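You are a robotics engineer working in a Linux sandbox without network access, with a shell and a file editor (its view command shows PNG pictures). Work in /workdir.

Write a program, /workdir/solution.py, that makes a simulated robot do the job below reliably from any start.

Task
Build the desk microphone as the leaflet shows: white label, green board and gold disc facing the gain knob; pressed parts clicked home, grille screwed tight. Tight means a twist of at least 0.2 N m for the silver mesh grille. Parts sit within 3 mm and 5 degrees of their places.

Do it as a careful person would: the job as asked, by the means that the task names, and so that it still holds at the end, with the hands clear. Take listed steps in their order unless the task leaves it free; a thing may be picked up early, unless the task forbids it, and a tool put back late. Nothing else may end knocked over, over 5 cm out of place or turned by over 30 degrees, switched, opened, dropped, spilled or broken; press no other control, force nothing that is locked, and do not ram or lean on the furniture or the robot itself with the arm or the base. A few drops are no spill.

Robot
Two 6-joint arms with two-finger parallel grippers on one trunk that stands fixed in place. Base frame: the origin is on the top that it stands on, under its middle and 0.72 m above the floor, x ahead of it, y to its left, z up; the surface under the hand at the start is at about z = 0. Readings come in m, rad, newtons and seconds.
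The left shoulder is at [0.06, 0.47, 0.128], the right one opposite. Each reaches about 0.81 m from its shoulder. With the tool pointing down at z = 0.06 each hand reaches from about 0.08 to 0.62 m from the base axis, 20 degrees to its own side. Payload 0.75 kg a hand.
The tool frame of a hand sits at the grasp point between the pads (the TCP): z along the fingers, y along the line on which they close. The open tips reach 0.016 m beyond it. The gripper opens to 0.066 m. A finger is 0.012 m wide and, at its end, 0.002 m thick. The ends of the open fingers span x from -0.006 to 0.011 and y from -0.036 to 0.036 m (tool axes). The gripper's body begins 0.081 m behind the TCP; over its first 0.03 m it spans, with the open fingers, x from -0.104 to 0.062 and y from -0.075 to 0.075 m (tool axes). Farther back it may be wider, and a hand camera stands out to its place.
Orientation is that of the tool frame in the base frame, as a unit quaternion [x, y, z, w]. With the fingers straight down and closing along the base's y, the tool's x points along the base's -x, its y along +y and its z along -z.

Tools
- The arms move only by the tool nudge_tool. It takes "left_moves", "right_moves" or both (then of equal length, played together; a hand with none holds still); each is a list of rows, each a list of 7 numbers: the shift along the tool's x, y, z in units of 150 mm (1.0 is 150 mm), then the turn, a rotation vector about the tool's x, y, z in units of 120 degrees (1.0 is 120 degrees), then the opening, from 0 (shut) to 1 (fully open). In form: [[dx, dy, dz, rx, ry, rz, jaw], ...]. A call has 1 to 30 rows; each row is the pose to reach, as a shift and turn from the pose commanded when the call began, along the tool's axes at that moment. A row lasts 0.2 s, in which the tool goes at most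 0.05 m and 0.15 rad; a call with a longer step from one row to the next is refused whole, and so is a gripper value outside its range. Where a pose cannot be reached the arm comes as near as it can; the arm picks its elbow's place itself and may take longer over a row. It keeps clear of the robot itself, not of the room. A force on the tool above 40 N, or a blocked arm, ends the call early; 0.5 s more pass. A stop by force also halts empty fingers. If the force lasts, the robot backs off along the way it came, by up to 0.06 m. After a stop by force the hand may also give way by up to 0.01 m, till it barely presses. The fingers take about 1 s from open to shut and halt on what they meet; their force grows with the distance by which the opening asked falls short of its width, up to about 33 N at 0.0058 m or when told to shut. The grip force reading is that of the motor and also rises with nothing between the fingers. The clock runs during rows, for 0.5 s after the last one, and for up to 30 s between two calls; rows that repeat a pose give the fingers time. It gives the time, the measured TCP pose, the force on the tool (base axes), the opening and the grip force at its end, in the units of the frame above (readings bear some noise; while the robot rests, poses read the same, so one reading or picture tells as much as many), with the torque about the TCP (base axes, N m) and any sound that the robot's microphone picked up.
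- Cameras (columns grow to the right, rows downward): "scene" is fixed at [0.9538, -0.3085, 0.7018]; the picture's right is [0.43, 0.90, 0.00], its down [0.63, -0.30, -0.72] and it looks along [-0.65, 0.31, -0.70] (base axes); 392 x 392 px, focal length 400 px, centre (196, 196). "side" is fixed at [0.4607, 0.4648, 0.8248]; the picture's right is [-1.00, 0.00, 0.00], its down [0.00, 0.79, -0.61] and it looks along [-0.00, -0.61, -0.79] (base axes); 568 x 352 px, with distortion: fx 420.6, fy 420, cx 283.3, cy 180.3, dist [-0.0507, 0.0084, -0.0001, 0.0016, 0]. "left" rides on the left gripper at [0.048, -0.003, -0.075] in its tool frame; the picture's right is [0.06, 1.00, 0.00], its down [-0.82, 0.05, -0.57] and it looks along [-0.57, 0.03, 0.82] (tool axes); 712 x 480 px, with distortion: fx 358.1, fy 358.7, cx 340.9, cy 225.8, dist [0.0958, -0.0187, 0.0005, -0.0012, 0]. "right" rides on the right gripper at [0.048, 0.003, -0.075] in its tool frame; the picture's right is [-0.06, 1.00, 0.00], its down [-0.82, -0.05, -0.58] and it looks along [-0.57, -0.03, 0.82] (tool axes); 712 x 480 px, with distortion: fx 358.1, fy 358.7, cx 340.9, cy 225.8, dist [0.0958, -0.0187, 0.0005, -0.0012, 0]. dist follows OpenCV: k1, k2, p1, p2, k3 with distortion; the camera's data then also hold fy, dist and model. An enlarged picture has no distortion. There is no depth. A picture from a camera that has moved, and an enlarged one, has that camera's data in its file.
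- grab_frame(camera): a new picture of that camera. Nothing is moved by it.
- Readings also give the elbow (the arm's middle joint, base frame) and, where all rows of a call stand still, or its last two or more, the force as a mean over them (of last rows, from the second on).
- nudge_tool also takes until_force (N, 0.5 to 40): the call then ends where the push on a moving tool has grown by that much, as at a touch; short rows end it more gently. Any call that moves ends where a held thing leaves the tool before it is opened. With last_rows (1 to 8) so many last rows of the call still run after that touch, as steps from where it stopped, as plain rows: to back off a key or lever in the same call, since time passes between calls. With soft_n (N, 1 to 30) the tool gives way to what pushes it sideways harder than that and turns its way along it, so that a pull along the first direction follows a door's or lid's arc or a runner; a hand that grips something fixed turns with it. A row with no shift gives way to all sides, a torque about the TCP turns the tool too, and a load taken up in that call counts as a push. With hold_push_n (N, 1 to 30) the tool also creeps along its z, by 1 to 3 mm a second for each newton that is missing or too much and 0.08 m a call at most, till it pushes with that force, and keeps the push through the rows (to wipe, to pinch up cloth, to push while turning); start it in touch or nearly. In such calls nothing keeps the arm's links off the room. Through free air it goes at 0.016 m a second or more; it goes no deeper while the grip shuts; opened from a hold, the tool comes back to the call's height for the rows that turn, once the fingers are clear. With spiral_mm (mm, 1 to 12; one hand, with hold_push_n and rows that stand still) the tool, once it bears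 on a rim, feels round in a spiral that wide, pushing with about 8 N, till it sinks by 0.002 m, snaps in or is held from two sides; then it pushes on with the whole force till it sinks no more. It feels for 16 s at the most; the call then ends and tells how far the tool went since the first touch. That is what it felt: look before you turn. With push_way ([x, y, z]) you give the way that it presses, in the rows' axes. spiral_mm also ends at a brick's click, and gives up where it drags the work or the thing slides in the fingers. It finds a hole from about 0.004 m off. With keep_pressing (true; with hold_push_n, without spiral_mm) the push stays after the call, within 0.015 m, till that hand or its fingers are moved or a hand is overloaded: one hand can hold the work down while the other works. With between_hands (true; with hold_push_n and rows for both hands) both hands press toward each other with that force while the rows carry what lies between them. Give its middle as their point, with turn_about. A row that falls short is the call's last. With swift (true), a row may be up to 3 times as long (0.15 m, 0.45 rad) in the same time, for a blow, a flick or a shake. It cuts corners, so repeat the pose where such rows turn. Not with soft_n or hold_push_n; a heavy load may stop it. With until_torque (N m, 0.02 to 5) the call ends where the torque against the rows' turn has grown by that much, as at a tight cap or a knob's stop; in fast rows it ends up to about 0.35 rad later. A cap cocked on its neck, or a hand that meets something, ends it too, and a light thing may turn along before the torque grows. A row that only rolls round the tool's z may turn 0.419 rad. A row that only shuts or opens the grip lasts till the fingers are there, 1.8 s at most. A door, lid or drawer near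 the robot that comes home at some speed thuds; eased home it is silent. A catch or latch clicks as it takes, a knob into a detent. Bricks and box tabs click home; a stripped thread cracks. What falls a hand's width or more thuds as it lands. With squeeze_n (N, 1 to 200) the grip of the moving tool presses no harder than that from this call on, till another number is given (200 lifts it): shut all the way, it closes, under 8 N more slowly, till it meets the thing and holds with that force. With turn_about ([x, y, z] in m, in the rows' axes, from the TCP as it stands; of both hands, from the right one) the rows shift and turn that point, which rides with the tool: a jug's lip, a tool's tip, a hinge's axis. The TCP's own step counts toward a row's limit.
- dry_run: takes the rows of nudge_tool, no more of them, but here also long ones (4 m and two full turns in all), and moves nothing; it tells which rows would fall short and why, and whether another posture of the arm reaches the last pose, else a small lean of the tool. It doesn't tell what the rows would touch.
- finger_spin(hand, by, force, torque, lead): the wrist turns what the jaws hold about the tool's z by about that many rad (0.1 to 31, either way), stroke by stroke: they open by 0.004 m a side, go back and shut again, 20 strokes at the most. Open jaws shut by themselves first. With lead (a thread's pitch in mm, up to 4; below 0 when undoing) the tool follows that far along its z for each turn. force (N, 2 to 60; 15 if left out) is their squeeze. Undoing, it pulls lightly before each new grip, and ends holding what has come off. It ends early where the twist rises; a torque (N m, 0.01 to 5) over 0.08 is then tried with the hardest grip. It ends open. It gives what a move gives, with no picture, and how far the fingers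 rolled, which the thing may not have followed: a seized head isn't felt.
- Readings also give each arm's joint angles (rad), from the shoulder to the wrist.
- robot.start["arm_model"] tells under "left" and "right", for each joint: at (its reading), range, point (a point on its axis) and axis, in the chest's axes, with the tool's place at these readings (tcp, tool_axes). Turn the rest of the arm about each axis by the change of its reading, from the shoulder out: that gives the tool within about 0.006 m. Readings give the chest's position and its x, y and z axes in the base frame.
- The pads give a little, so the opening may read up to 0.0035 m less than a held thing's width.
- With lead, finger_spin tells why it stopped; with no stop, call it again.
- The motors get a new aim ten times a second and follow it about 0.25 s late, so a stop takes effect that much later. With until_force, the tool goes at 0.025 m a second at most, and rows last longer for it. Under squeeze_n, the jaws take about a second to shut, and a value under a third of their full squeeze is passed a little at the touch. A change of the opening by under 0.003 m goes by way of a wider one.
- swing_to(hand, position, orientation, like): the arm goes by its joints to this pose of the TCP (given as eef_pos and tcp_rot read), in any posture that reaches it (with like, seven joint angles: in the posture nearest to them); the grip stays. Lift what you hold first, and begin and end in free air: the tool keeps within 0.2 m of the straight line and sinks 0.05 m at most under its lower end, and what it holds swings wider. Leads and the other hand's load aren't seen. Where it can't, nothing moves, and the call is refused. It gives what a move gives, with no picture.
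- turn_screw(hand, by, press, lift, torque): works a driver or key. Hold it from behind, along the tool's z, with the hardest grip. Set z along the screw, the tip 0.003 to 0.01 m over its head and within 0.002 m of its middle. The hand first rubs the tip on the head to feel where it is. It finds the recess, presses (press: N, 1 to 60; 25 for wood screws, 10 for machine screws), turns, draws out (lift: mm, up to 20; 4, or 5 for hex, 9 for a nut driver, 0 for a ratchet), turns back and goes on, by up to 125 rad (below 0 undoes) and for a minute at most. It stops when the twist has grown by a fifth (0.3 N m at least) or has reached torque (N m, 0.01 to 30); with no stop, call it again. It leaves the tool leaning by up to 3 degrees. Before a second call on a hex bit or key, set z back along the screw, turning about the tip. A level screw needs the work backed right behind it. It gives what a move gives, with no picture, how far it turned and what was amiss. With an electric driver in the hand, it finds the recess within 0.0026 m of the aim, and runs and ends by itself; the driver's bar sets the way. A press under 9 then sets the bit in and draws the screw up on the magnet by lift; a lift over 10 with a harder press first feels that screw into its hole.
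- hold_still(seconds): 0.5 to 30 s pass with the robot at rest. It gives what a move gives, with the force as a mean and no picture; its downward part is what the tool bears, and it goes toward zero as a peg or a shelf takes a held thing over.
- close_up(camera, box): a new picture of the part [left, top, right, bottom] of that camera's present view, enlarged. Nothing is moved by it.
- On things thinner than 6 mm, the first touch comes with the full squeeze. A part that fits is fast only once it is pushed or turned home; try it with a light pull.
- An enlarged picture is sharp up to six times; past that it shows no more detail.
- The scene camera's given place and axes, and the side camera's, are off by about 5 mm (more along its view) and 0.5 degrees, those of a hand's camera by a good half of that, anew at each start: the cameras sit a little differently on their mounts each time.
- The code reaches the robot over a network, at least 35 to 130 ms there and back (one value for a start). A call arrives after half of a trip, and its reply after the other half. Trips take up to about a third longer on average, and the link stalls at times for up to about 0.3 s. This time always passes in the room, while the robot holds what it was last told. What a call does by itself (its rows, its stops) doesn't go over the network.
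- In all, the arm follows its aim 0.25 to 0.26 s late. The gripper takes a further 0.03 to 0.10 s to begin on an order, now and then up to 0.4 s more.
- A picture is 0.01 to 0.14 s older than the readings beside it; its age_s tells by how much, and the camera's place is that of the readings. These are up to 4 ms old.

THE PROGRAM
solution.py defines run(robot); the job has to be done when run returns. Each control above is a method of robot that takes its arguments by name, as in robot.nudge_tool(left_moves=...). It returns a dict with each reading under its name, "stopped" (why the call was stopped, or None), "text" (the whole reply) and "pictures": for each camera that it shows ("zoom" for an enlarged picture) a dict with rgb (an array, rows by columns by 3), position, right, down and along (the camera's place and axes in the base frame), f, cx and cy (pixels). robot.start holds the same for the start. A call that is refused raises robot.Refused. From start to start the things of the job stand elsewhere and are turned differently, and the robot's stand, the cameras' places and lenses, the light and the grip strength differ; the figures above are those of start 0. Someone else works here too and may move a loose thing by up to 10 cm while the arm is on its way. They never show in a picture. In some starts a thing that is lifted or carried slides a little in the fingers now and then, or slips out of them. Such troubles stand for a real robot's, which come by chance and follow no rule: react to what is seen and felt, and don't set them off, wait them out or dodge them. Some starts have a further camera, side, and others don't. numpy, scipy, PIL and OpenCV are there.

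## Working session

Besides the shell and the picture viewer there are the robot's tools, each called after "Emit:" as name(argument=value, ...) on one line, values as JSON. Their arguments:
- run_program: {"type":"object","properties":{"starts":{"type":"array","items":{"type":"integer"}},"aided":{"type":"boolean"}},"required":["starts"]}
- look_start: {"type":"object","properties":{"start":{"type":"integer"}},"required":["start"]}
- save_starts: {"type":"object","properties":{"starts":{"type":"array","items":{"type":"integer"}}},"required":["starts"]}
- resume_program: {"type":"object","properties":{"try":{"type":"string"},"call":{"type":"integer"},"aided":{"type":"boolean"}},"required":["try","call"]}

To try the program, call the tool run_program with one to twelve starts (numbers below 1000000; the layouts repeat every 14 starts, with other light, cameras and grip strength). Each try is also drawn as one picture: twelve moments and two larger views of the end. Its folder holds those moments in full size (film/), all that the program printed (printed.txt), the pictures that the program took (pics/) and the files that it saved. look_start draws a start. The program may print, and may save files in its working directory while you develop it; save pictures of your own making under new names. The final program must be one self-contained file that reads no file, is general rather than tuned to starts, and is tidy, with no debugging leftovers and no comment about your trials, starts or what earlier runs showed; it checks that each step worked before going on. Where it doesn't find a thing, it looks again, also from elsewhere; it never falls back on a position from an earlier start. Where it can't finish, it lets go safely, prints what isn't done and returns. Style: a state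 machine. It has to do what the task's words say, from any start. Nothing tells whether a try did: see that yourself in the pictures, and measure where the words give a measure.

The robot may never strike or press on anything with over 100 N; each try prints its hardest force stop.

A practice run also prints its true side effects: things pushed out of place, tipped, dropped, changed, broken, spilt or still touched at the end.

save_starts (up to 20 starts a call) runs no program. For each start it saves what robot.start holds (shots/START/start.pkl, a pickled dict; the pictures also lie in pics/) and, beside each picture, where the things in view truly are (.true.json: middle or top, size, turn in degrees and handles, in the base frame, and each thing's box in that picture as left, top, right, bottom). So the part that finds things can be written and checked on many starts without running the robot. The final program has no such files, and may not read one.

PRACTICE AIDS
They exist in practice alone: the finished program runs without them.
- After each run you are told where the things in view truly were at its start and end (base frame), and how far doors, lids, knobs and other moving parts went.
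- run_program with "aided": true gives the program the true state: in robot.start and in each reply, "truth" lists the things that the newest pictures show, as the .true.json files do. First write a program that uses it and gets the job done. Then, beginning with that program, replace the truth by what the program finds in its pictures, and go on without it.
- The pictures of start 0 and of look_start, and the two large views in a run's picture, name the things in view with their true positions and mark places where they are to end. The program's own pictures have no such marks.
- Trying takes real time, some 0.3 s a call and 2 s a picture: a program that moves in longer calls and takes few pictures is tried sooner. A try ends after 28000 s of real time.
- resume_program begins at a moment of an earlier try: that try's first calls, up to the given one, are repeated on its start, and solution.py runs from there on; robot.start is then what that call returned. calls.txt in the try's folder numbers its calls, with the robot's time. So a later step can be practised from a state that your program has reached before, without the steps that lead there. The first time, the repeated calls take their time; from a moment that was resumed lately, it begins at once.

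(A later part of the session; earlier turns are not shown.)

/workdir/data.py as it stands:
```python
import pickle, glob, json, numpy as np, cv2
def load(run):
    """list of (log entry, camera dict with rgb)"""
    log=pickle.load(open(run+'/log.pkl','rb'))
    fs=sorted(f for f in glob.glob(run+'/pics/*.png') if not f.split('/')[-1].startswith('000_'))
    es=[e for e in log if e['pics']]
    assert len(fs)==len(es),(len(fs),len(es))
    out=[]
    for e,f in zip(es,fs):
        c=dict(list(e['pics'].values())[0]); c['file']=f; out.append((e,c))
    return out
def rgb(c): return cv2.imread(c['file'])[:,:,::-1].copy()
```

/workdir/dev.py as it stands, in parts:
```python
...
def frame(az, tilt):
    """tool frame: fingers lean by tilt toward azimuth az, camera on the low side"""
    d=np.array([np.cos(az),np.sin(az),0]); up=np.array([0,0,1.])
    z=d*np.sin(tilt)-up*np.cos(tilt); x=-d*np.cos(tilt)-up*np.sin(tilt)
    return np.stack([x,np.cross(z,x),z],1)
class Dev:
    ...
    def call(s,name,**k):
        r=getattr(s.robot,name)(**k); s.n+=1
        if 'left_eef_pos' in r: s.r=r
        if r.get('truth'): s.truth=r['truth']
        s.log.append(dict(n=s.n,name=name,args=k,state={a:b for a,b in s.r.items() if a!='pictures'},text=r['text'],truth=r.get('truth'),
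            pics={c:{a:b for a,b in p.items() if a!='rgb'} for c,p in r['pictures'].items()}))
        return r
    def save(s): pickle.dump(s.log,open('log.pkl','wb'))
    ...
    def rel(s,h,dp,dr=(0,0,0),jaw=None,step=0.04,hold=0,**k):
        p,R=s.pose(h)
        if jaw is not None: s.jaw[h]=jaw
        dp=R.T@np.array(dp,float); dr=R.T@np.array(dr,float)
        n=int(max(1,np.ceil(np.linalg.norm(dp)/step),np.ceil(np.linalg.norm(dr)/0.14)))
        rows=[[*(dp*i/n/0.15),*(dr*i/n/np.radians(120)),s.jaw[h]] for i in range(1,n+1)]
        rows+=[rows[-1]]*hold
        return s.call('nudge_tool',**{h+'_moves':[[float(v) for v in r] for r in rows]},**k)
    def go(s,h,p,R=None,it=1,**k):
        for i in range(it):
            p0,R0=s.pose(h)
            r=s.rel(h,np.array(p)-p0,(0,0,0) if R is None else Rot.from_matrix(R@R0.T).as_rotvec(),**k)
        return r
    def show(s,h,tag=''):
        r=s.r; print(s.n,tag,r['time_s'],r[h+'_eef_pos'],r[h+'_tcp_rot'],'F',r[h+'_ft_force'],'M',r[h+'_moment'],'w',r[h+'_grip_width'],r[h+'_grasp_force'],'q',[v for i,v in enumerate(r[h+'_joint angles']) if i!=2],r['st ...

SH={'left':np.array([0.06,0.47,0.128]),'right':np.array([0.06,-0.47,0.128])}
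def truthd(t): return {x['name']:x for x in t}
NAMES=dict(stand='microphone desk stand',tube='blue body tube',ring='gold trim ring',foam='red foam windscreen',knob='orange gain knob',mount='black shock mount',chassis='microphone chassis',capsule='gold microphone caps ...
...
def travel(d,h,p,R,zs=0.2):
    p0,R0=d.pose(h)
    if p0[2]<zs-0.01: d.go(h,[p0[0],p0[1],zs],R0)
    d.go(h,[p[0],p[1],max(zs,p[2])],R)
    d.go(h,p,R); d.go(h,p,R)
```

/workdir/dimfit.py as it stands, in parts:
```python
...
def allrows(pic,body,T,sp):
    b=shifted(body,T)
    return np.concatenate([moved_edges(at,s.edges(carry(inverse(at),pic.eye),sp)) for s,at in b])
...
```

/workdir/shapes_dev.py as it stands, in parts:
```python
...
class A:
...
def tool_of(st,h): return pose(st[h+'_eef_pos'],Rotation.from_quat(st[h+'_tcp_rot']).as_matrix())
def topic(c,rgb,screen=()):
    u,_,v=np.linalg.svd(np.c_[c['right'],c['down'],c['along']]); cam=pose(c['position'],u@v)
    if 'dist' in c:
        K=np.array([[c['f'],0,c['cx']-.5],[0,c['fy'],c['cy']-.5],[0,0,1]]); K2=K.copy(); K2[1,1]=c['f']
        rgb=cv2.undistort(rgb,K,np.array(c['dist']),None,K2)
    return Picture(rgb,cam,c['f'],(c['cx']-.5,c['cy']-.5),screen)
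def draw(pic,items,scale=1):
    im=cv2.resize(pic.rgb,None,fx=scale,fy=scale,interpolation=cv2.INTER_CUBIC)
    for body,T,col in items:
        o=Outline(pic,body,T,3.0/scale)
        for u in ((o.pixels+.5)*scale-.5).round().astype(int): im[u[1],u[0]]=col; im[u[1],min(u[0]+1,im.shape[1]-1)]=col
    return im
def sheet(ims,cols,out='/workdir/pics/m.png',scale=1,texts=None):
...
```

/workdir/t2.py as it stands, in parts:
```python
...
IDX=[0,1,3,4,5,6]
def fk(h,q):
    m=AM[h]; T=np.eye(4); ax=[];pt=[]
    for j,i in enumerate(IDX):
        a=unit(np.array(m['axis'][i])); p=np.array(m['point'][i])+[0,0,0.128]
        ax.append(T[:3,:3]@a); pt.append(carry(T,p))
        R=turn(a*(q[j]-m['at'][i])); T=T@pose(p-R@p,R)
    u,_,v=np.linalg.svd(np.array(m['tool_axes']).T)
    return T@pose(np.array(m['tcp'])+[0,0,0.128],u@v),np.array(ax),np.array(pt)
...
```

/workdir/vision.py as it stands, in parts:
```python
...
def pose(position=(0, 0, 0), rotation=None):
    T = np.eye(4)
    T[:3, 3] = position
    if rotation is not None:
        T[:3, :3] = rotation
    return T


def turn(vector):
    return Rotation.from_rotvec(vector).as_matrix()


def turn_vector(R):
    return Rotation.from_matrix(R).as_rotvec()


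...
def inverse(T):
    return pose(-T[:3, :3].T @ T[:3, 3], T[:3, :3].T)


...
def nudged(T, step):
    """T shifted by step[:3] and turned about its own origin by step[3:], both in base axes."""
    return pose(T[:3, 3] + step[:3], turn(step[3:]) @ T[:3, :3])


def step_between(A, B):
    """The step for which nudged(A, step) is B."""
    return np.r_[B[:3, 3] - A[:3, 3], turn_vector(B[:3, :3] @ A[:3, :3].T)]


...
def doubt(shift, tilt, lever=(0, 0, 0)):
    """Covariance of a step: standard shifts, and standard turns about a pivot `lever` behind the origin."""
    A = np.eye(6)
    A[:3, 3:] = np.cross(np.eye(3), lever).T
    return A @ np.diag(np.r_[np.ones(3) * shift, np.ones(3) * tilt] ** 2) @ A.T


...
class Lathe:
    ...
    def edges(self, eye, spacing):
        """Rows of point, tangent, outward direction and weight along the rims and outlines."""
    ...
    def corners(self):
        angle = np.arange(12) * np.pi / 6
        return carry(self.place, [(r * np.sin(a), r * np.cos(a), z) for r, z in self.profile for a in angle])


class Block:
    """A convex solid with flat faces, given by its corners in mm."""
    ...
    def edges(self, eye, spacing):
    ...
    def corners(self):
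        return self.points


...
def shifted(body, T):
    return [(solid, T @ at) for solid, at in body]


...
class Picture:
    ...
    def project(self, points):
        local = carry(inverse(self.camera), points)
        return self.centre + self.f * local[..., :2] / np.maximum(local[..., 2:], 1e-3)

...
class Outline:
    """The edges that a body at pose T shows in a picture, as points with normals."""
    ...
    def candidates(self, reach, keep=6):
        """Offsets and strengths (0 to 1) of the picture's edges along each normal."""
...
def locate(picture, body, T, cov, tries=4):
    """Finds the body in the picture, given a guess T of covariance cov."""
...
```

```bash
cd /workdir
cat > t4.py <<'E'
from t2 import *
def jac(h,q):
    T,ax,pt=fk(h,q); return T,np.r_[np.cross(ax,T[:3,3]-pt).T,ax.T]
def ik(h,T,q):
    for i in range(20):
        T0,J=jac(h,q); q=q+np.linalg.lstsq(J,step_between(T0,T),rcond=1e-4)[0].clip(-.3,.3)
    return q
def series(run,h):
    log=pickle.load(open(run+'/log.pkl','rb')); st=pickle.load(open('shots/%s/start.pkl'%run.split('start')[1],'rb'))
    q=np.array(st[h+'_joint angles'])[IDX]; C=fk(h,q)[0]; out=[]
    for e in log:
        if e['name'] not in('nudge_tool','hold_still'): continue
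        rows=e['args'].get(h+'_moves')
        if rows: r=np.array(rows[-1]); C=C@pose(r[:3]*.15,turn(r[3:6]*120*DEG))
        s=e['state']; q=np.array(s[h+'_joint angles'])[IDX]; T,J=jac(h,q)
        out.append(dict(q=q,qc=ik(h,C,q),tau=J.T@np.r_[s[h+'_ft_force'],s[h+'_moment']],moved=bool(rows),t=s['time_s'],n=len(rows or []),dT=step_between(T,tool_of(s,h)),F=np.r_[s[h+'_ft_force'],s[h+'_moment']]))
    return out
if __name__=='__main__':
  np.set_printoptions(linewidth=200,suppress=True)
  for run,h in (('runs/006_start13','right'),('runs/004_start0','right'),('runs/005_start13','right'),('runs/005_start13','left'),('runs/005_start0','right'),('runs/005_start0','left')):
    S=series(run,h); S=[s for s in S if s['moved']][2:]
    e=np.array([s['qc']-s['q'] for s in S]); tau=np.array([s['tau'] for s in S]); dq=np.diff([s['q'] for s in S],axis=0)
    print(run,h,len(S),'dT',(np.array([s['dT'] for s in S]).std(0)/[MM,MM,MM,DEG,DEG,DEG]).round(2))
    for j in range(6):
        k,b=np.polyfit(e[:,j],tau[:,j],1); r=tau[:,j]-k*e[:,j]-b
        up=dq[:,j]>0.2*DEG; dn=dq[:,j]<-0.2*DEG
        print('  j',j,'K %.1f b %.2f res %.3f'%(k,b,r.std()),'lag up %.2f+-%.2f dn %.2f+-%.2f deg'%(np.median(e[1:][up,j])/DEG,e[1:][up,j].std()/DEG,np.median(e[1:][dn,j])/DEG,e[1:][dn,j].std()/DEG),'tau up %.2f dn %.2f'%(np.median(tau[1:][up,j]),np.median(tau[1:][dn,j])))
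E
python3 t4.py 2>&1 | grep -v Warn
```

```text
runs/006_start13 right 87 dT [0.25 0.2  0.31 0.06 0.05 0.07]
  j 0 K -51.4 b 0.05 res 0.232 lag up 0.22+-0.11 dn -0.18+-0.12 deg tau up -0.18 dn 0.25
  j 1 K -56.3 b -0.14 res 0.690 lag up 0.12+-0.11 dn -1.23+-0.06 deg tau up 0.27 dn 0.36
  j 2 K -245.7 b -1.18 res 0.725 lag up 0.19+-0.11 dn -0.75+-0.15 deg tau up -2.27 dn 2.41
  j 3 K -1.3 b 0.02 res 0.064 lag up 1.37+-0.31 dn 1.05+-0.26 deg tau up -0.02 dn 0.01
  j 4 K 109.5 b 0.15 res 0.643 lag up 0.30+-0.16 dn -0.32+-0.24 deg tau up 0.57 dn -0.62
  j 5 K 3.1 b 0.02 res 0.043 lag up -0.37+-0.36 dn -0.67+-0.38 deg tau up 0.05 dn -0.05
runs/004_start0 right 85 dT [0.33 0.28 0.4  0.06 0.07 0.06]
  j 0 K -76.5 b -0.11 res 0.242 lag up 0.10+-0.04 dn -0.31+-0.07 deg tau up -0.51 dn 0.21
  j 1 K 2.0 b 0.14 res 0.975 lag up 0.42+-0.09 dn -1.01+-0.07 deg tau up 1.24 dn -0.14
  j 2 K -308.1 b -0.47 res 0.923 lag up 0.37+-0.09 dn -0.61+-0.13 deg tau up -3.07 dn 3.22
  j 3 K 0.7 b -0.00 res 0.075 lag up 0.34+-0.03 dn 0.12+-0.03 deg tau up 0.02 dn -0.11
  j 4 K 265.1 b 1.28 res 1.001 lag up -0.03+-0.16 dn -0.43+-0.06 deg tau up 1.21 dn -0.74
  j 5 K 8.4 b 0.03 res 0.026 lag up 0.03+-0.07 dn -0.39+-0.08 deg tau up 0.03 dn -0.05
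runs/005_start13 right 73 dT [0.26 0.25 0.29 0.07 0.06 0.06]
  j 0 K -9.0 b -0.05 res 0.275 lag up -0.14+-0.28 dn -0.36+-0.38 deg tau up -0.15 dn 0.23
  j 1 K -66.2 b -0.16 res 0.768 lag up 0.15+-0.26 dn -0.57+-0.53 deg tau up -0.64 dn 0.98
  j 2 K -132.6 b -0.57 res 0.991 lag up 0.13+-0.20 dn -0.78+-0.28 deg tau up -1.12 dn 1.64
  j 3 K -0.2 b -0.02 res 0.158 lag up 1.13+-0.38 dn 0.80+-0.44 deg tau up -0.01 dn -0.09
  j 4 K 6.1 b 0.16 res 0.623 lag up 0.44+-0.23 dn -0.27+-0.30 deg tau up 0.05 dn 0.01
  j 5 K 0.1 b -0.00 res 0.038 lag up -0.36+-0.55 dn -0.64+-0.47 deg tau up 0.00 dn -0.02
runs/005_start13 left 77 dT [0.3  0.26 0.36 0.07 0.06 0.07]
  j 0 K -12.2 b 0.01 res 0.383 lag up 0.18+-0.17 dn -0.05+-0.16 deg tau up -0.23 dn 0.12
  j 1 K -75.1 b 0.29 res 1.259 lag up 0.52+-0.33 dn -0.58+-0.77 deg tau up -1.33 dn 1.83
  j 2 K -31.8 b 0.09 res 1.905 lag up 0.24+-1.36 dn -0.78+-0.32 deg tau up -1.33 dn 1.87
  j 3 K -2.0 b -0.02 res 0.195 lag up -0.01+-0.36 dn -0.23+-0.87 deg tau up 0.01 dn -0.06
  j 4 K 4.4 b 0.24 res 1.142 lag up 0.31+-0.26 dn -0.15+-1.03 deg tau up 0.61 dn -0.22
  j 5 K -0.0 b -0.00 res 0.036 lag up 0.22+-0.33 dn 0.00+-0.73 deg tau up 0.00 dn 0.00
runs/005_start0 right 65 dT [0.27 0.29 0.36 0.06 0.07 0.07]
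  j 0 K -11.3 b -0.05 res 0.443 lag up 0.10+-0.23 dn -0.02+-0.45 deg tau up -0.44 dn 0.23
  j 1 K -49.5 b -0.05 res 1.289 lag up 0.39+-0.19 dn -0.84+-1.26 deg tau up -1.32 dn 1.96
  j 2 K -6.1 b 0.02 res 2.092 lag up 0.41+-2.63 dn -0.65+-0.43 deg tau up -1.56 dn 2.07
  j 3 K 1.6 b -0.02 res 0.186 lag up 0.02+-0.34 dn -0.38+-1.07 deg tau up 0.01 dn -0.05
  j 4 K -3.9 b 0.18 res 1.126 lag up 0.14+-0.25 dn -0.28+-1.93 deg tau up 0.93 dn -0.36
  j 5 K 1.2 b -0.01 res 0.045 lag up 0.30+-0.33 dn -0.09+-0.32 deg tau up 0.02 dn -0.04
runs/005_start0 left 77 dT [0.32 0.25 0.31 0.08 0.06 0.07]
  j 0 K -10.3 b -0.01 res 0.334 lag up -0.08+-0.25 dn -0.14+-0.30 deg tau up -0.09 dn 0.20
  j 1 K -73.6 b 0.44 res 0.987 lag up 0.77+-0.27 dn -0.35+-0.51 deg tau up -0.91 dn 1.42
  j 2 K -108.1 b -0.24 res 1.120 lag up 0.25+-0.39 dn -0.82+-0.34 deg tau up -1.06 dn 1.36
  j 3 K -0.1 b -0.00 res 0.154 lag up 0.37+-0.56 dn 0.23+-0.52 deg tau up -0.03 dn 0.01
  j 4 K 15.5 b 0.10 res 0.890 lag up 0.45+-0.27 dn -0.19+-0.34 deg tau up 0.01 dn -0.03
  j 5 K 0.8 b -0.00 res 0.046 lag up 0.03+-0.52 dn -0.20+-0.56 deg tau up 0.02 dn -0.02
```

```bash
cd /workdir
cat > solution.py <<'E'
import sys; sys.path.insert(0,'/workdir')
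from dev import *
def run(robot):
    d=Dev(robot)
    for h in ('left','right'): d.go(h,[*d.pose(h)[0][:2],0.3],frame(0,0.0))
    d.go('left',[0.33,0.3,0.3],frame(0,0)); d.go('right',[0.33,-0.3,0.3],frame(0,0))
    for h,s in (('left',1),('right',-1)):
        d.go(h,[0.25,0.0,0.2],frame(-s*1.0,0))
        for j in (1,0.6,0.3,0.0,1):
            d.rel(h,[0,0,0],jaw=j,hold=3)
            d.call('close_up',camera=h,box=[0,0,712,480]); d.log[-1]['tag']='full'
            d.call('close_up',camera=h,box=[170,70,520,300]); d.log[-1]['tag']='zoom'
        d.go(h,[0.33,s*0.3,0.3],frame(0,0))
    for az in (0,-0.8,-1.57):
        d.go('left',[0.33,0.06,0.24],frame(az,0),it=2)
        d.go('right',[0.33,-0.15,0.25],frame(1.57,1.0),it=2)
        d.call('close_up',camera='right',box=[130,130,580,480]); d.log[-1]['tag']='other'
    d.save()
E
```

```text
(no output)
```

Emit:
run_program(starts=[0,13,5])

```text
start 0: the program ran to its end; ended at 51 s after 53 calls; force stops 0; side effects: none; picture: runs/007_start0/film.png
truly, at the start (base frame, m): microphone desk stand middle [0.36, -0.074, 0.037], turned 136.0 degrees; blue body tube middle [0.584, -0.18, 0.032], turned 136.0 degrees; gold trim ring middle [0.315, 0.081, 0.012], turned 136.0 degrees; red foam windscreen middle [0.247, 0.148, 0.036], turned 136.0 degrees; orange gain knob middle [0.509, -0.107, 0.014], turned 136.0 degrees; black shock mount middle [0.446, -0.186, 0.023], turned 136.0 degrees; microphone chassis middle [0.514, -0.252, 0.056], turned 136.0 degrees; gold microphone capsule middle [0.246, 0.01, 0.027], turned 136.0 degrees; silver mesh grille middle [0.178, 0.076, 0.036], turned 136.0 degrees; leaflet middle [0.2, -0.284, 0.133], turned 129.0 degrees; microphone kit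 board middle [0.388, -0.045, 0.004], turned 136.0 degrees
truly, at the end (base frame, m): microphone desk stand middle [0.36, -0.074, 0.037], turned 136.0 degrees; blue body tube middle [0.584, -0.18, 0.032], turned 136.0 degrees; gold trim ring middle [0.315, 0.081, 0.012], turned 136.0 degrees; red foam windscreen middle [0.247, 0.148, 0.036], turned 136.0 degrees; orange gain knob middle [0.509, -0.107, 0.014], turned 136.0 degrees; black shock mount middle [0.446, -0.186, 0.023], turned 136.0 degrees; microphone chassis middle [0.514, -0.252, 0.056], turned 136.0 degrees; gold microphone capsule middle [0.246, 0.01, 0.027], turned 136.0 degrees; silver mesh grille middle [0.178, 0.076, 0.036], turned 136.0 degrees; leaflet middle [0.2, -0.284, 0.133], turned 129.0 degrees; microphone kit board middle [0.388, -0.045, 0.004], turned 136.0 degrees

start 13: the program ran to its end; ended at 51 s after 53 calls; force stops 0; side effects: none; picture: runs/007_start13/film.png
truly, at the start (base frame, m): microphone desk stand middle [0.274, -0.014, 0.037], turned 48.0 degrees; blue body tube middle [0.174, -0.241, 0.032], turned 48.0 degrees; gold trim ring middle [0.427, 0.035, 0.012], turned 48.0 degrees; red foam windscreen middle [0.492, 0.105, 0.036], turned 48.0 degrees; orange gain knob middle [0.245, -0.164, 0.014], turned 48.0 degrees; black shock mount middle [0.165, -0.104, 0.023], turned 48.0 degrees; microphone chassis middle [0.101, -0.174, 0.056], turned 48.0 degrees; gold microphone capsule middle [0.354, 0.103, 0.027], turned 48.0 degrees; silver mesh grille middle [0.418, 0.173, 0.036], turned 48.0 degrees; leaflet middle [0.154, 0.234, 0.133], turned 47.0 degrees; microphone kit board middle [0.303, -0.041, 0.004], turned 48.0 degrees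; folded purple t-shirt middle [0.502, 0.461, 0.031], turned 46.0 degrees; folded purple t-shirt middle [0.503, 0.453, 0.01], turned 44.0 degrees
truly, at the end (base frame, m): microphone desk stand middle [0.274, -0.014, 0.037], turned 48.0 degrees; blue body tube middle [0.174, -0.241, 0.032], turned 48.0 degrees; gold trim ring middle [0.427, 0.035, 0.012], turned 48.0 degrees; red foam windscreen middle [0.492, 0.105, 0.036], turned 48.0 degrees; orange gain knob middle [0.245, -0.164, 0.014], turned 48.0 degrees; black shock mount middle [0.165, -0.104, 0.023], turned 48.0 degrees; microphone chassis middle [0.101, -0.174, 0.056], turned 48.0 degrees; gold microphone capsule middle [0.354, 0.103, 0.027], turned 48.0 degrees; silver mesh grille middle [0.418, 0.173, 0.036], turned 48.0 degrees; microphone kit board middle [0.303, -0.041, 0.004], turned 48.0 degrees; leaflet middle [0.154, 0.234, 0.133], turned 47.0 degrees

start 5: the program ran to its end; ended at 49 s after 53 calls; force stops 0; side effects: none; picture: runs/007_start5/film.png
truly, at the start (base frame, m): microphone desk stand middle [0.352, -0.055, 0.037], turned 134.0 degrees; blue body tube middle [0.573, -0.167, 0.032], turned 134.0 degrees; gold trim ring middle [0.312, 0.101, 0.012], turned 134.0 degrees; red foam windscreen middle [0.245, 0.169, 0.036], turned 134.0 degrees; orange gain knob middle [0.5, -0.092, 0.014], turned 134.0 degrees; black shock mount middle [0.436, -0.169, 0.023], turned 134.0 degrees; microphone chassis middle [0.502, -0.237, 0.056], turned 134.0 degrees; gold microphone capsule middle [0.24, 0.031, 0.027], turned 134.0 degrees; silver mesh grille middle [0.174, 0.099, 0.036], turned 134.0 degrees; leaflet middle [0.199, -0.311, 0.133], turned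 147.0 degrees; microphone kit board middle [0.381, -0.027, 0.004], turned 134.0 degrees; orange t-shirt middle [0.573, -0.514, 0.028], its own corners (two of the hem, then the upper outer ends) [[0.684, -0.469, 0.002], [0.53, -0.476, 0.001], [0.558, -0.475, 0.017], [0.657, -0.544, 0.001]], the middle of its top edge [0.509, -0.546, 0.006], 21% lying open
truly, at the end (base frame, m): microphone desk stand middle [0.352, -0.055, 0.037], turned 134.0 degrees; blue body tube middle [0.573, -0.167, 0.032], turned 134.0 degrees; gold trim ring middle [0.312, 0.101, 0.012], turned 134.0 degrees; red foam windscreen middle [0.245, 0.169, 0.036], turned 134.0 degrees; orange gain knob middle [0.5, -0.092, 0.014], turned 134.0 degrees; black shock mount middle [0.436, -0.169, 0.023], turned 134.0 degrees; microphone chassis middle [0.502, -0.237, 0.056], turned 134.0 degrees; gold microphone capsule middle [0.24, 0.031, 0.027], turned 134.0 degrees; silver mesh grille middle [0.174, 0.099, 0.036], turned 134.0 degrees; leaflet middle [0.199, -0.311, 0.133], turned 147.0 degrees; microphone kit board middle [0.381, -0.027, 0.004], turned 134.0 degrees
```

```bash
cd /workdir; python3 - <<'E'
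from data import *
from shapes_dev import *
D=load('runs/007_start13')
print([(e['tag'],e['state']['left_grip_width'],e['state']['right_grip_width']) for e,c in D])
ims=[]
for i in (0,1,5,20,21,22):
    e,c=D[i]; im=rgb(c); ims.append((255*(im/255.)**0.55).astype(np.uint8))
sheet(ims,3,scale=0.85)
E
```

```text
[('full', 0.0659, 0.0659), ('zoom', 0.0659, 0.0659), ('full', 0.04, 0.0659), ('zoom', 0.04, 0.0659), ('full', 0.0202, 0.0659), ('zoom', 0.0202, 0.0659), ('full', 0.0, 0.0659), ('zoom', 0.0, 0.0659), ('full', 0.0655, 0.0659), ('zoom', 0.0655, 0.0659), ('full', 0.0655, 0.0659), ('zoom', 0.0655, 0.0659), ('full', 0.0655, 0.04), ('zoom', 0.0655, 0.04), ('full', 0.0655, 0.0202), ('zoom', 0.0655, 0.0202), ('full', 0.0655, 0.0), ('zoom', 0.0655, 0.0), ('full', 0.0655, 0.0659), ('zoom', 0.0655, 0.0659), ('other', 0.0655, 0.0659), ('other', 0.0655, 0.0659), ('other', 0.0655, 0.0659)]
```

View /workdir/pics/m.png

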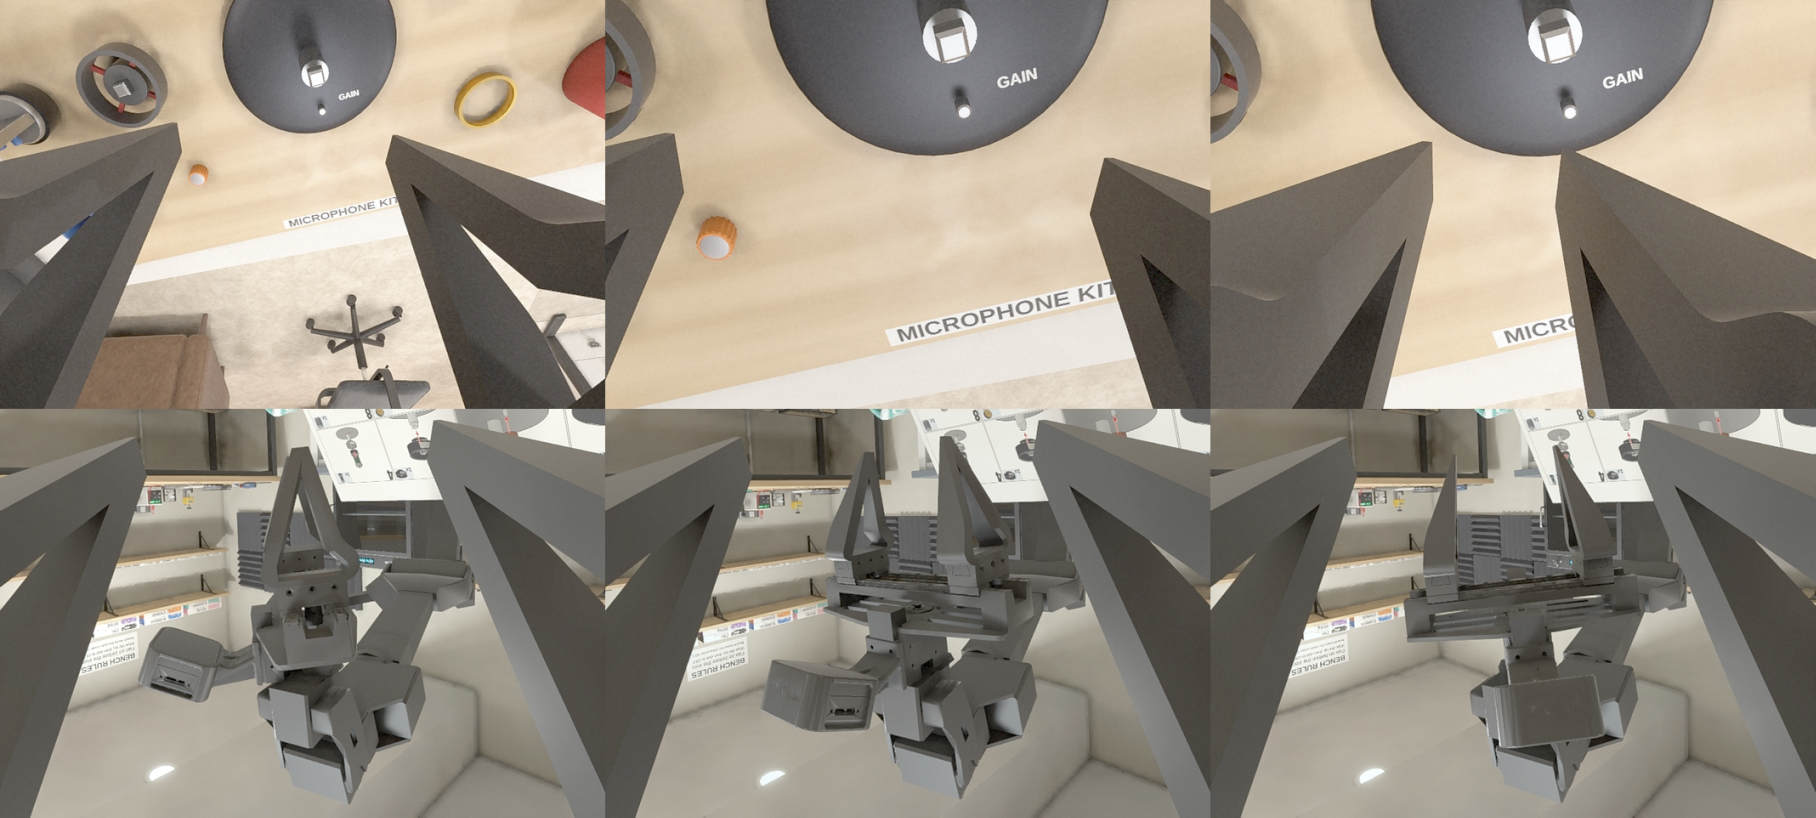

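```bash
cd /workdir; cat > t5.py <<'E'
from dimfit import *
def fing(d,w):
    d=A(d); out=[]
    for s in(-1,1):
        pts=[(x,s*y,z) for xs,ys,z in (((d.x0,d.x1),(d.y0,d.y0+d.t),16),((d.xa,d.xb),(d.ya,d.ya+d.tb),-40)) for x in xs for y in ys]
        out.append((Block('black',pts),pose((0,s*w/2,0))))
    return out
d=dict(x0=-4,x1=8,y0=0.0,t=2,xa=-20,xb=22,ya=0.0,tb=14)
groups=[]
for run in('runs/007_start13','runs/007_start0','runs/007_start5'):
    D=load(run)
    for h in('left','right'):
        G=[]
        for e,c in D:
            if e['tag']=='zoom' and e['args']['camera']==h and e['state'][h+'_grip_width']>0.01:
                tool=tool_of(e['state'],h); pic=topic(c,rgb(c)); pic.camera=inverse(tool)@pic.camera; pic.eye=pic.camera[:3,3]
                G.append((pic,e['state'][h+'_grip_width']))
        groups.append(dict(G=G,T=np.eye(4),name=run+h))
        print(run,h,pic.camera[:3,3].round(4),(turn_vector(pic.camera[:3,:3])/DEG).round(2))
for g in groups:
    pic,w=g['G'][0]; f=locate(pic,fing(d,w),np.eye(4),doubt(.003,.5*DEG)); g['T']=f.T; print(f.support)
keys=[k for k in d if k not in('ya',)]
for width in (25,20,15,10,8,6,4,3,2,2,1.5,1,1):
    H=np.eye(len(keys))*.1; gg=np.zeros(len(keys)); back=[]
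    for g in groups:
        Hp=np.diag([1/.003**2]*3+[1/(.3*DEG)**2]*3)*10; gp=-Hp@step_between(np.eye(4),g['T']); C=0; sup=[]
        for pic,w in g['G']:
            T=g['T']; body=fing(d,w); o=Outline(pic,body,T); sp=5*np.linalg.norm(corners(shifted(body,T))-pic.eye,axis=1).mean()/pic.f
            Jd=[]
            for x in keys:
                r=allrows(pic,fing({**d,x:d[x]+1e-5,'ya':d['ya']+1e-5*(x=='y0')},w),T,sp); Jd.append(((pic.project(r[o.shown,:3])-o.pixels)*o.normals).sum(1)/1e-5 if len(r)==len(o.shown) else np.zeros(len(o.pixels)))
            Jd=np.array(Jd).T; pl,st=o.candidates(int(3*width)+2); pull=st**2*np.exp(-.5*(pl/width)**2); b=pull.argmax(1); i=np.arange(len(b)); wt=pull[i,b]*o.weights*(o.points[:,2]>-0.035); m=pl[i,b]; Jp=o.jacobian
            Hp=Hp+(Jp.T*wt)@Jp; C=C+(Jp.T*wt)@Jd; gp=gp+Jp.T@(wt*m); H+=(Jd.T*wt)@Jd; gg+=Jd.T@(wt*m); sup.append(wt.sum()/o.weights.sum())
        H-=C.T@np.linalg.solve(Hp,C); gg-=C.T@np.linalg.solve(Hp,gp); back.append((Hp,C,gp)); g['sup']=sup
    s=np.linalg.solve(H,gg)
    for x,v in zip(keys,s): d[x]+=v
    d['ya']=d['y0']
    for g,(Hp,C,gp) in zip(groups,back): g['T']=nudged(g['T'],np.linalg.solve(Hp,gp-C@s))
print({k:round(float(v),2) for k,v in d.items()})
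for g in groups: print(g['name'],(step_between(np.eye(4),g['T'])/[MM,MM,MM,DEG,DEG,DEG]).round(2),np.round(g['sup'],2))
ims=[]
for g in groups[:1]:
  for pic,w in g['G'][:3]:
    pic.rgb=(255*(pic.rgb/255.)**0.55).astype(np.uint8); ims.append(draw(pic,[(fing(d,w),g['T'],(255,0,0))]))
sheet(ims,3,scale=0.9)
E
python3 t5.py
```

```text
runs/007_start13 left [ 0.048  -0.003  -0.0757] [-28.2  -26.46  83.65]
runs/007_start13 right [ 0.048   0.0025 -0.0754] [-26.79 -28.54  90.24]
runs/007_start0 left [ 0.0476 -0.0028 -0.0754] [-28.15 -26.37  83.62]
runs/007_start0 right [ 0.0472  0.0031 -0.0751] [-26.97 -28.57  90.23]
runs/007_start5 left [ 0.0477 -0.0024 -0.0753] [-28.03 -26.44  83.59]
runs/007_start5 right [ 0.0477  0.003  -0.0752] [-26.83 -28.4   90.19]
0.2519084292385323
0.3069967522228937
0.3415467969158245
0.1871294023588379
0.2802340079637683
0.1783386137942305
{'x0': 0.17, 'x1': 9.21, 'y0': 5.02, 't': -5.11, 'xa': -18.97, 'xb': 28.67, 'ya': 5.02, 'tb': 0.5}
runs/007_start13left [-2.02 -1.97 -1.13 -0.26 -0.35 -0.39] [0.51 0.27 0.22 0.42]
runs/007_start13right [ 0.15 -0.57 -1.24  0.32  0.04  0.41] [0.47 0.46 0.18 0.56]
runs/007_start0left [ 0.26 -2.16  3.38  0.03  0.08  0.2 ] [0.35 0.19 0.25 0.4 ]
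runs/007_start0right [ 1.4  -1.39  0.13  0.18  0.74 -0.2 ] [0.37 0.25 0.21 0.28]
runs/007_start5left [-1.4  -0.96  1.5  -0.1  -0.26 -0.04] [0.38 0.3  0.19 0.39]
runs/007_start5right [ 1.62  0.58 -4.5   0.12 -0.24 -0.01] [0.48 0.39 0.25 0.47]
```

View /workdir/pics/m.png

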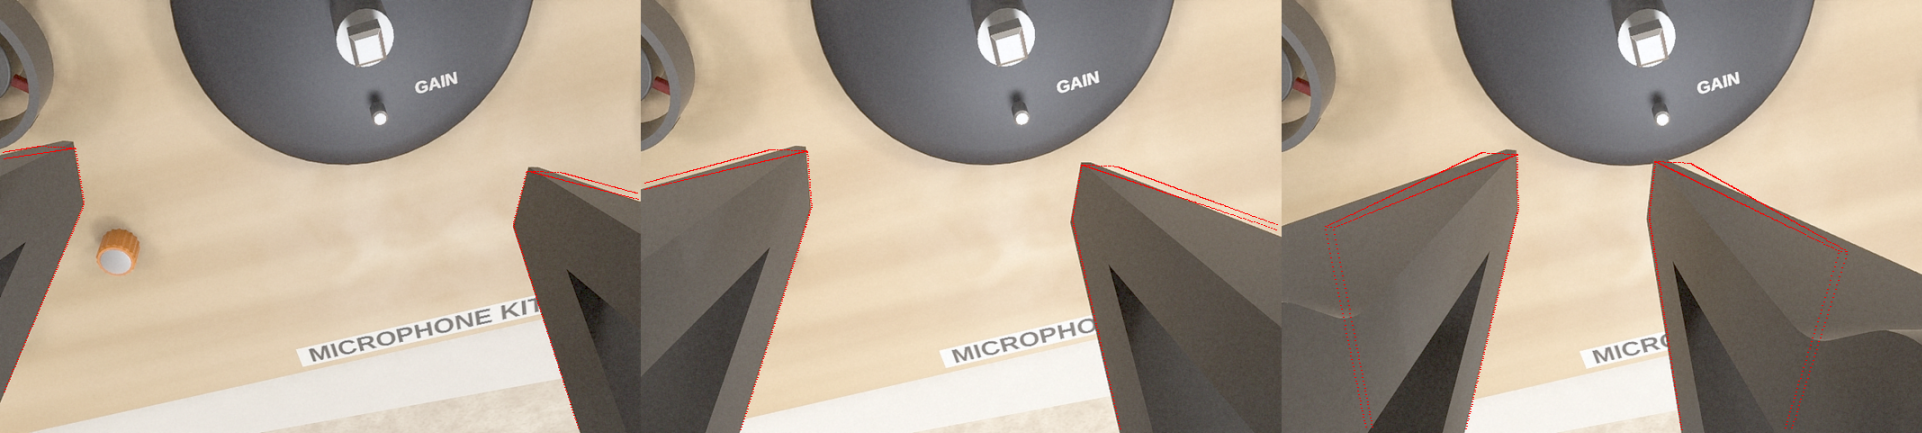

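```bash
cd /workdir; sed -i "s/^d=dict.*/d=dict(x0=0,x1=9.5,y0=0.0,t=1.3,xa=-19,xb=24,ya=0.0,tb=13)/; s/not in('ya',)/not in('ya','y0')/; s/(25,20,15,10,8,6,4,3,2,2,1.5,1,1)/(12,10,8,8,6,6,4,4,3,3,2,2,1.5,1,1)/" t5.py; python3 t5.py | tail -13
```

```text
0.38188206015995074
0.38082196916409744
0.29904701020396646
0.28399124124180825
0.31332158954876244
0.2968835087165337
{'x0': 0.11, 'x1': 10.04, 'y0': 0.0, 't': 1.41, 'xa': -9.32, 'xb': 23.74, 'ya': 0.0, 'tb': 19.66}
runs/007_start13left [-2.07 -1.89 -1.23 -0.17 -0.22 -0.15] [0.67 0.18 0.23 0.4 ]
runs/007_start13right [ 0.17 -0.55 -0.85  0.48  0.1   0.19] [0.63 0.34 0.22 0.71]
runs/007_start0left [ 0.23 -2.2   3.78  0.13  0.03  0.29] [0.49 0.18 0.18 0.51]
runs/007_start0right [ 1.52 -1.26  0.69  0.29  0.13 -0.06] [0.33 0.24 0.25 0.45]
runs/007_start5left [-1.35 -0.99  1.64 -0.25  0.02 -0.01] [0.51 0.13 0.24 0.51]
runs/007_start5right [ 1.51  0.65 -4.01  0.29 -0.04 -0.07] [0.55 0.24 0.28 0.56]
```

View /workdir/pics/m.png

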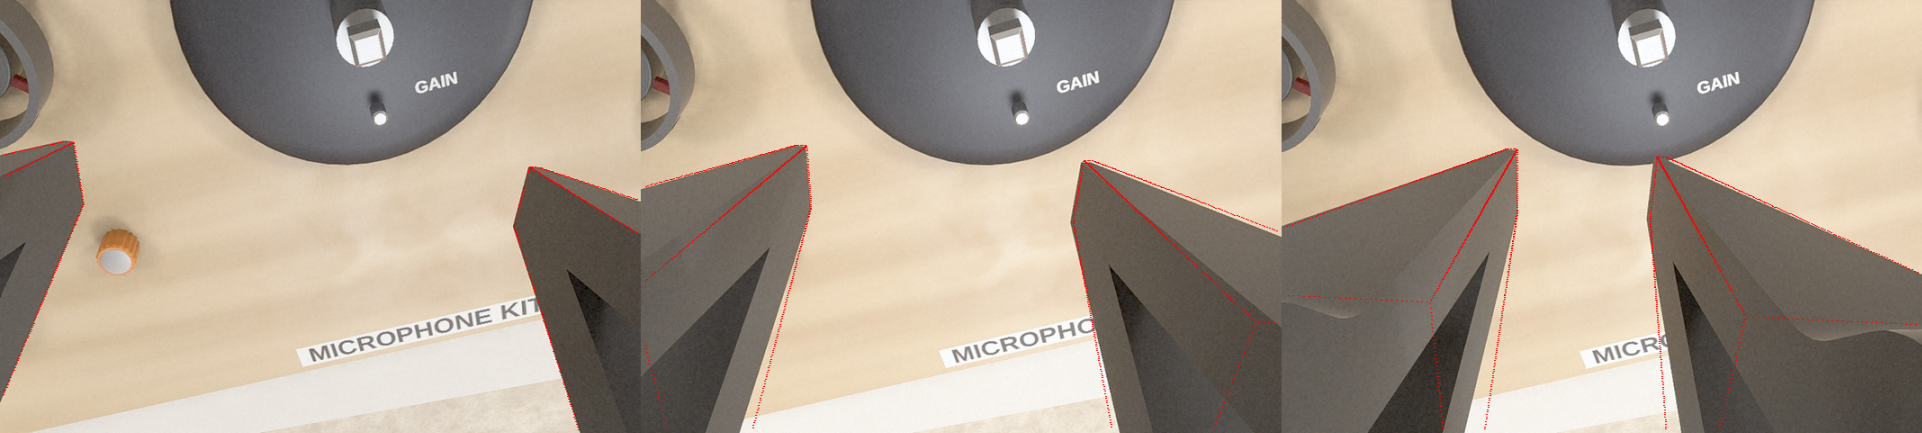

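```bash
cd /workdir; sed -i "s/^d=dict.*/d=dict(x0=0,x1=10,y0=0.0,t=1.3,xa=-19,xb=24,ya=5.0,tb=14)/; s/not in('ya','y0')/not in('',)/; s/,'ya':d\['ya'\]+1e-5\*(x=='y0')//; s/^    d\['ya'\]=d\['y0'\]//" t5.py; python3 t5.py | tail -13
```

```text
0.7484917952191423
0.7588210309265403
0.6337721258087226
0.6622439942558052
0.6233481618744108
0.6656105913797977
{'x0': 0.33, 'x1': 10.3, 'y0': -0.2, 't': 1.64, 'xa': -20.04, 'xb': 21.27, 'ya': 5.47, 'tb': 21.47}
runs/007_start13left [-2.26 -2.03 -1.63 -0.3  -0.02 -0.28] [0.53 0.52 0.48 0.29]
runs/007_start13right [ 0.19 -0.59 -1.46  0.35  0.07  0.2 ] [0.56 0.6  0.32 0.69]
runs/007_start0left [ 0.32 -2.11  3.12  0.26 -0.1   0.3 ] [0.46 0.4  0.37 0.56]
runs/007_start0right [ 1.49 -1.43  0.3   0.01 -0.09 -0.18] [0.46 0.22 0.38 0.39]
runs/007_start5left [-1.38 -0.98  1.02 -0.16  0.2  -0.08] [0.51 0.43 0.42 0.54]
runs/007_start5right [ 1.63  0.57 -4.92  0.11 -0.05 -0.08] [0.61 0.56 0.52 0.58]
```

```bash
cd /workdir
cat > solution.py <<'E'
import sys; sys.path.insert(0,'/workdir')
from dev import *
def run(robot):
    d=Dev(robot); T=truthd(robot.start['truth'])
    park={'left':[0.3,0.35,0.34],'right':[0.33,-0.4,0.34]}
    for h in park: d.go(h,[*d.pose(h)[0][:2],0.3],frame(0,0.3)); d.go(h,park[h],frame(0,0.3))
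    h='right'; g=np.array(T[NAMES['stand']]['centre']); a0=np.arctan2(*(g-SH[h])[1::-1])
    b=T[NAMES['board']]; a=np.radians(b['yaw']); ex=np.array([np.cos(a),np.sin(a),0]); ey=np.cross([0,0,1],ex)
    p=np.array(b['centre'])-0.06*ex-0.09*ey; p[2]=0.05
    d.jaw[h]=0
    for az,th in ((a+1.0,25),(a+0.6,0)):
        travel(d,h,p,frame(az,np.radians(th)),0.2)
        for sg in [-1]*12+[1]*12:
            d.rel(h,[0,0,sg*0.005],hold=3); d.show(h,str(sg))
            if d.r['stopped']: break
            if th: d.call('close_up',camera=h,box=[0,0,712,480])
    d.save()
E
```

```text
(no output)
```

Emit:
run_program(starts=[13], aided=true)

```text
start 13: the program ran to its end; ended at 43 s after 37 calls; force stops 2, the hardest at 52 N; side effects: none; picture: runs/008_start13/film.png
truly, at the start (base frame, m): microphone desk stand middle [0.274, -0.014, 0.037], turned 48.0 degrees; blue body tube middle [0.174, -0.241, 0.032], turned 48.0 degrees; gold trim ring middle [0.427, 0.035, 0.012], turned 48.0 degrees; red foam windscreen middle [0.492, 0.105, 0.036], turned 48.0 degrees; orange gain knob middle [0.245, -0.164, 0.014], turned 48.0 degrees; black shock mount middle [0.165, -0.104, 0.023], turned 48.0 degrees; microphone chassis middle [0.101, -0.174, 0.056], turned 48.0 degrees; gold microphone capsule middle [0.354, 0.103, 0.027], turned 48.0 degrees; silver mesh grille middle [0.418, 0.173, 0.036], turned 48.0 degrees; leaflet middle [0.154, 0.234, 0.133], turned 47.0 degrees; microphone kit board middle [0.303, -0.041, 0.004], turned 48.0 degrees; folded purple t-shirt middle [0.502, 0.461, 0.031], turned 46.0 degrees; folded purple t-shirt middle [0.503, 0.453, 0.01], turned 44.0 degrees
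truly, at the end (base frame, m): microphone desk stand middle [0.274, -0.014, 0.037], turned 48.0 degrees; blue body tube middle [0.175, -0.241, 0.032], turned 48.0 degrees; gold trim ring middle [0.428, 0.036, 0.012], turned 48.0 degrees; red foam windscreen middle [0.492, 0.106, 0.036], turned 48.0 degrees; orange gain knob middle [0.246, -0.164, 0.014], turned 48.0 degrees; black shock mount middle [0.165, -0.104, 0.023], turned 48.0 degrees; microphone chassis middle [0.101, -0.174, 0.056], turned 48.0 degrees; gold microphone capsule middle [0.354, 0.103, 0.027], turned 48.0 degrees; silver mesh grille middle [0.418, 0.173, 0.036], turned 48.0 degrees; microphone kit board middle [0.304, -0.041, 0.004], turned 48.0 degrees; leaflet middle [0.154, 0.234, 0.133], turned 47.0 degrees; folded purple t-shirt middle [0.502, 0.461, 0.031], turned 46.0 degrees; folded purple t-shirt middle [0.503, 0.453, 0.01], turned 44.0 degrees; teal t-shirt middle [0.341, 0.633, 0.028], its own corners (two of the hem, then the upper outer ends) [[0.296, 0.744, 0.002], [0.303, 0.589, 0.001], [0.302, 0.618, 0.017], [0.371, 0.717, 0.001]], the middle of its top edge [0.374, 0.568, 0.006], 21% lying open
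226] [0.774, -0.592, -0.179, -0.136] F [-1.5, -3.8, 16.9] M [-0.28, 0.3, 0.22] w 0.0 20.1 q [0.693, 0.314, 1.953, 0.606, 0.775, -1.562] None
20 -1 22.1 [0.3288, -0.1436, 0.0225] [0.773, -0.592, -0.18, -0.137] F [-9.7, -12.0, 23.5] M [-0.15, 0.15, -0.02] w 0.0 19.3 q [0.691, 0.314, 1.955, 0.609, 0.773, -1.566] None
22 -1 23.7 [0.3289, -0.1435, 0.0225] [0.773, -0.593, -0.18, -0.136] F [-11.9, -15.9, 31.6] M [-0.42, 0.35, 0.15] w 0.0 19.5 q [0.691, 0.314, 1.955, 0.611, 0.773, -1.566] None
24 -1 24.8 [0.3283, -0.1434, 0.0229] [0.773, -0.592, -0.183, -0.136] F [-0.4, -0.6, 1.0] M [-0.05, 0.14, 0.1] w 0.0 0.1 q [0.689, 0.314, 1.955, 0.618, 0.777, -1.571] stopped in row 2 (right hand): the force on the tool passed its limit at 44 N (the readings are from after the stop); the commanded pose is now the measured one
29 -1 31.7 [0.3302, -0.1462, 0.0431] [-0.659, 0.752, -0.001, 0.001] F [0.1, 1.3, 3.6] M [-0.25, 0.13, 0.04] w 0.0 0.2 q [0.876, 0.353, 1.728, -0.003, 1.061, -0.562] None
30 -1 33.1 [0.33, -0.1463, 0.0376] [-0.659, 0.752, -0.001, 0.001] F [0.8, 1.0, 3.2] M [-0.33, 0.12, 0.04] w 0.0 0.1 q [0.876, 0.361, 1.733, -0.003, 1.045, -0.562] None
31 -1 34.5 [0.3306, -0.1457, 0.0323] [-0.659, 0.752, -0.001, 0.001] F [0.8, 1.0, 4.0] M [-0.27, 0.11, 0.01] w 0.0 0.1 q [0.876, 0.372, 1.737, -0.003, 1.031, -0.562] None
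32 -1 36.0 [0.3305, -0.1458, 0.0271] [-0.659, 0.752, -0.001, 0.001] F [1.4, 0.7, 3.3] M [-0.29, 0.13, 0.04] w 0.0 0.0 q [0.876, 0.38, 1.744, -0.003, 1.018, -0.562] None
33 -1 37.4 [0.3306, -0.1455, 0.022] [-0.659, 0.752, -0.001, 0.001] F [0.8, 1.2, 3.7] M [-0.27, 0.11, 0.04] w 0.0 0.0 q [0.876, 0.391, 1.747, -0.003, 1.004, -0.562] None
34 -1 38.8 [0.3308, -0.1456, 0.0217] [-0.659, 0.752, -0.001, 0.001] F [-1.1, -1.4, 15.1] M [-0.45, 0.23, -0.04] w 0.0 0.0 q [0.876, 0.391, 1.747, -0.003, 1.002, -0.562] None
35 -1 40.2 [0.3309, -0.1456, 0.0216] [-0.659, 0.753, 0.0, 0.002] F [-4.0, -6.4, 26.6] M [-0.6, 0.35, -0.04] w 0.0 0.0 q [0.876, 0.389, 1.751, -0.003, 0.998, -0.562] None
36 -1 41.6 [0.331, -0.1456, 0.0216] [-0.659, 0.753, 0.0, 0.004] F [-7.2, -10.1, 37.1] M [-0.8, 0.4, -0.04] w 0.0 0.0 q [0.876, 0.387, 1.752, -0.003, 0.993, -0.56] None
37 -1 42.6 [0.3309, -0.1455, 0.0218] [-0.659, 0.752, 0.0, 0.005] F [-2.4, -2.4, 1.3] M [0.01, -0.1, -0.01] w 0.0 0.1 q [0.876, 0.387, 1.754, -0.003, 0.993, -0.56] stopped in row 2 (right hand): the force on the tool passed its limit at 52 N (the readings are from after the stop); the commanded pose is now the measured one
```

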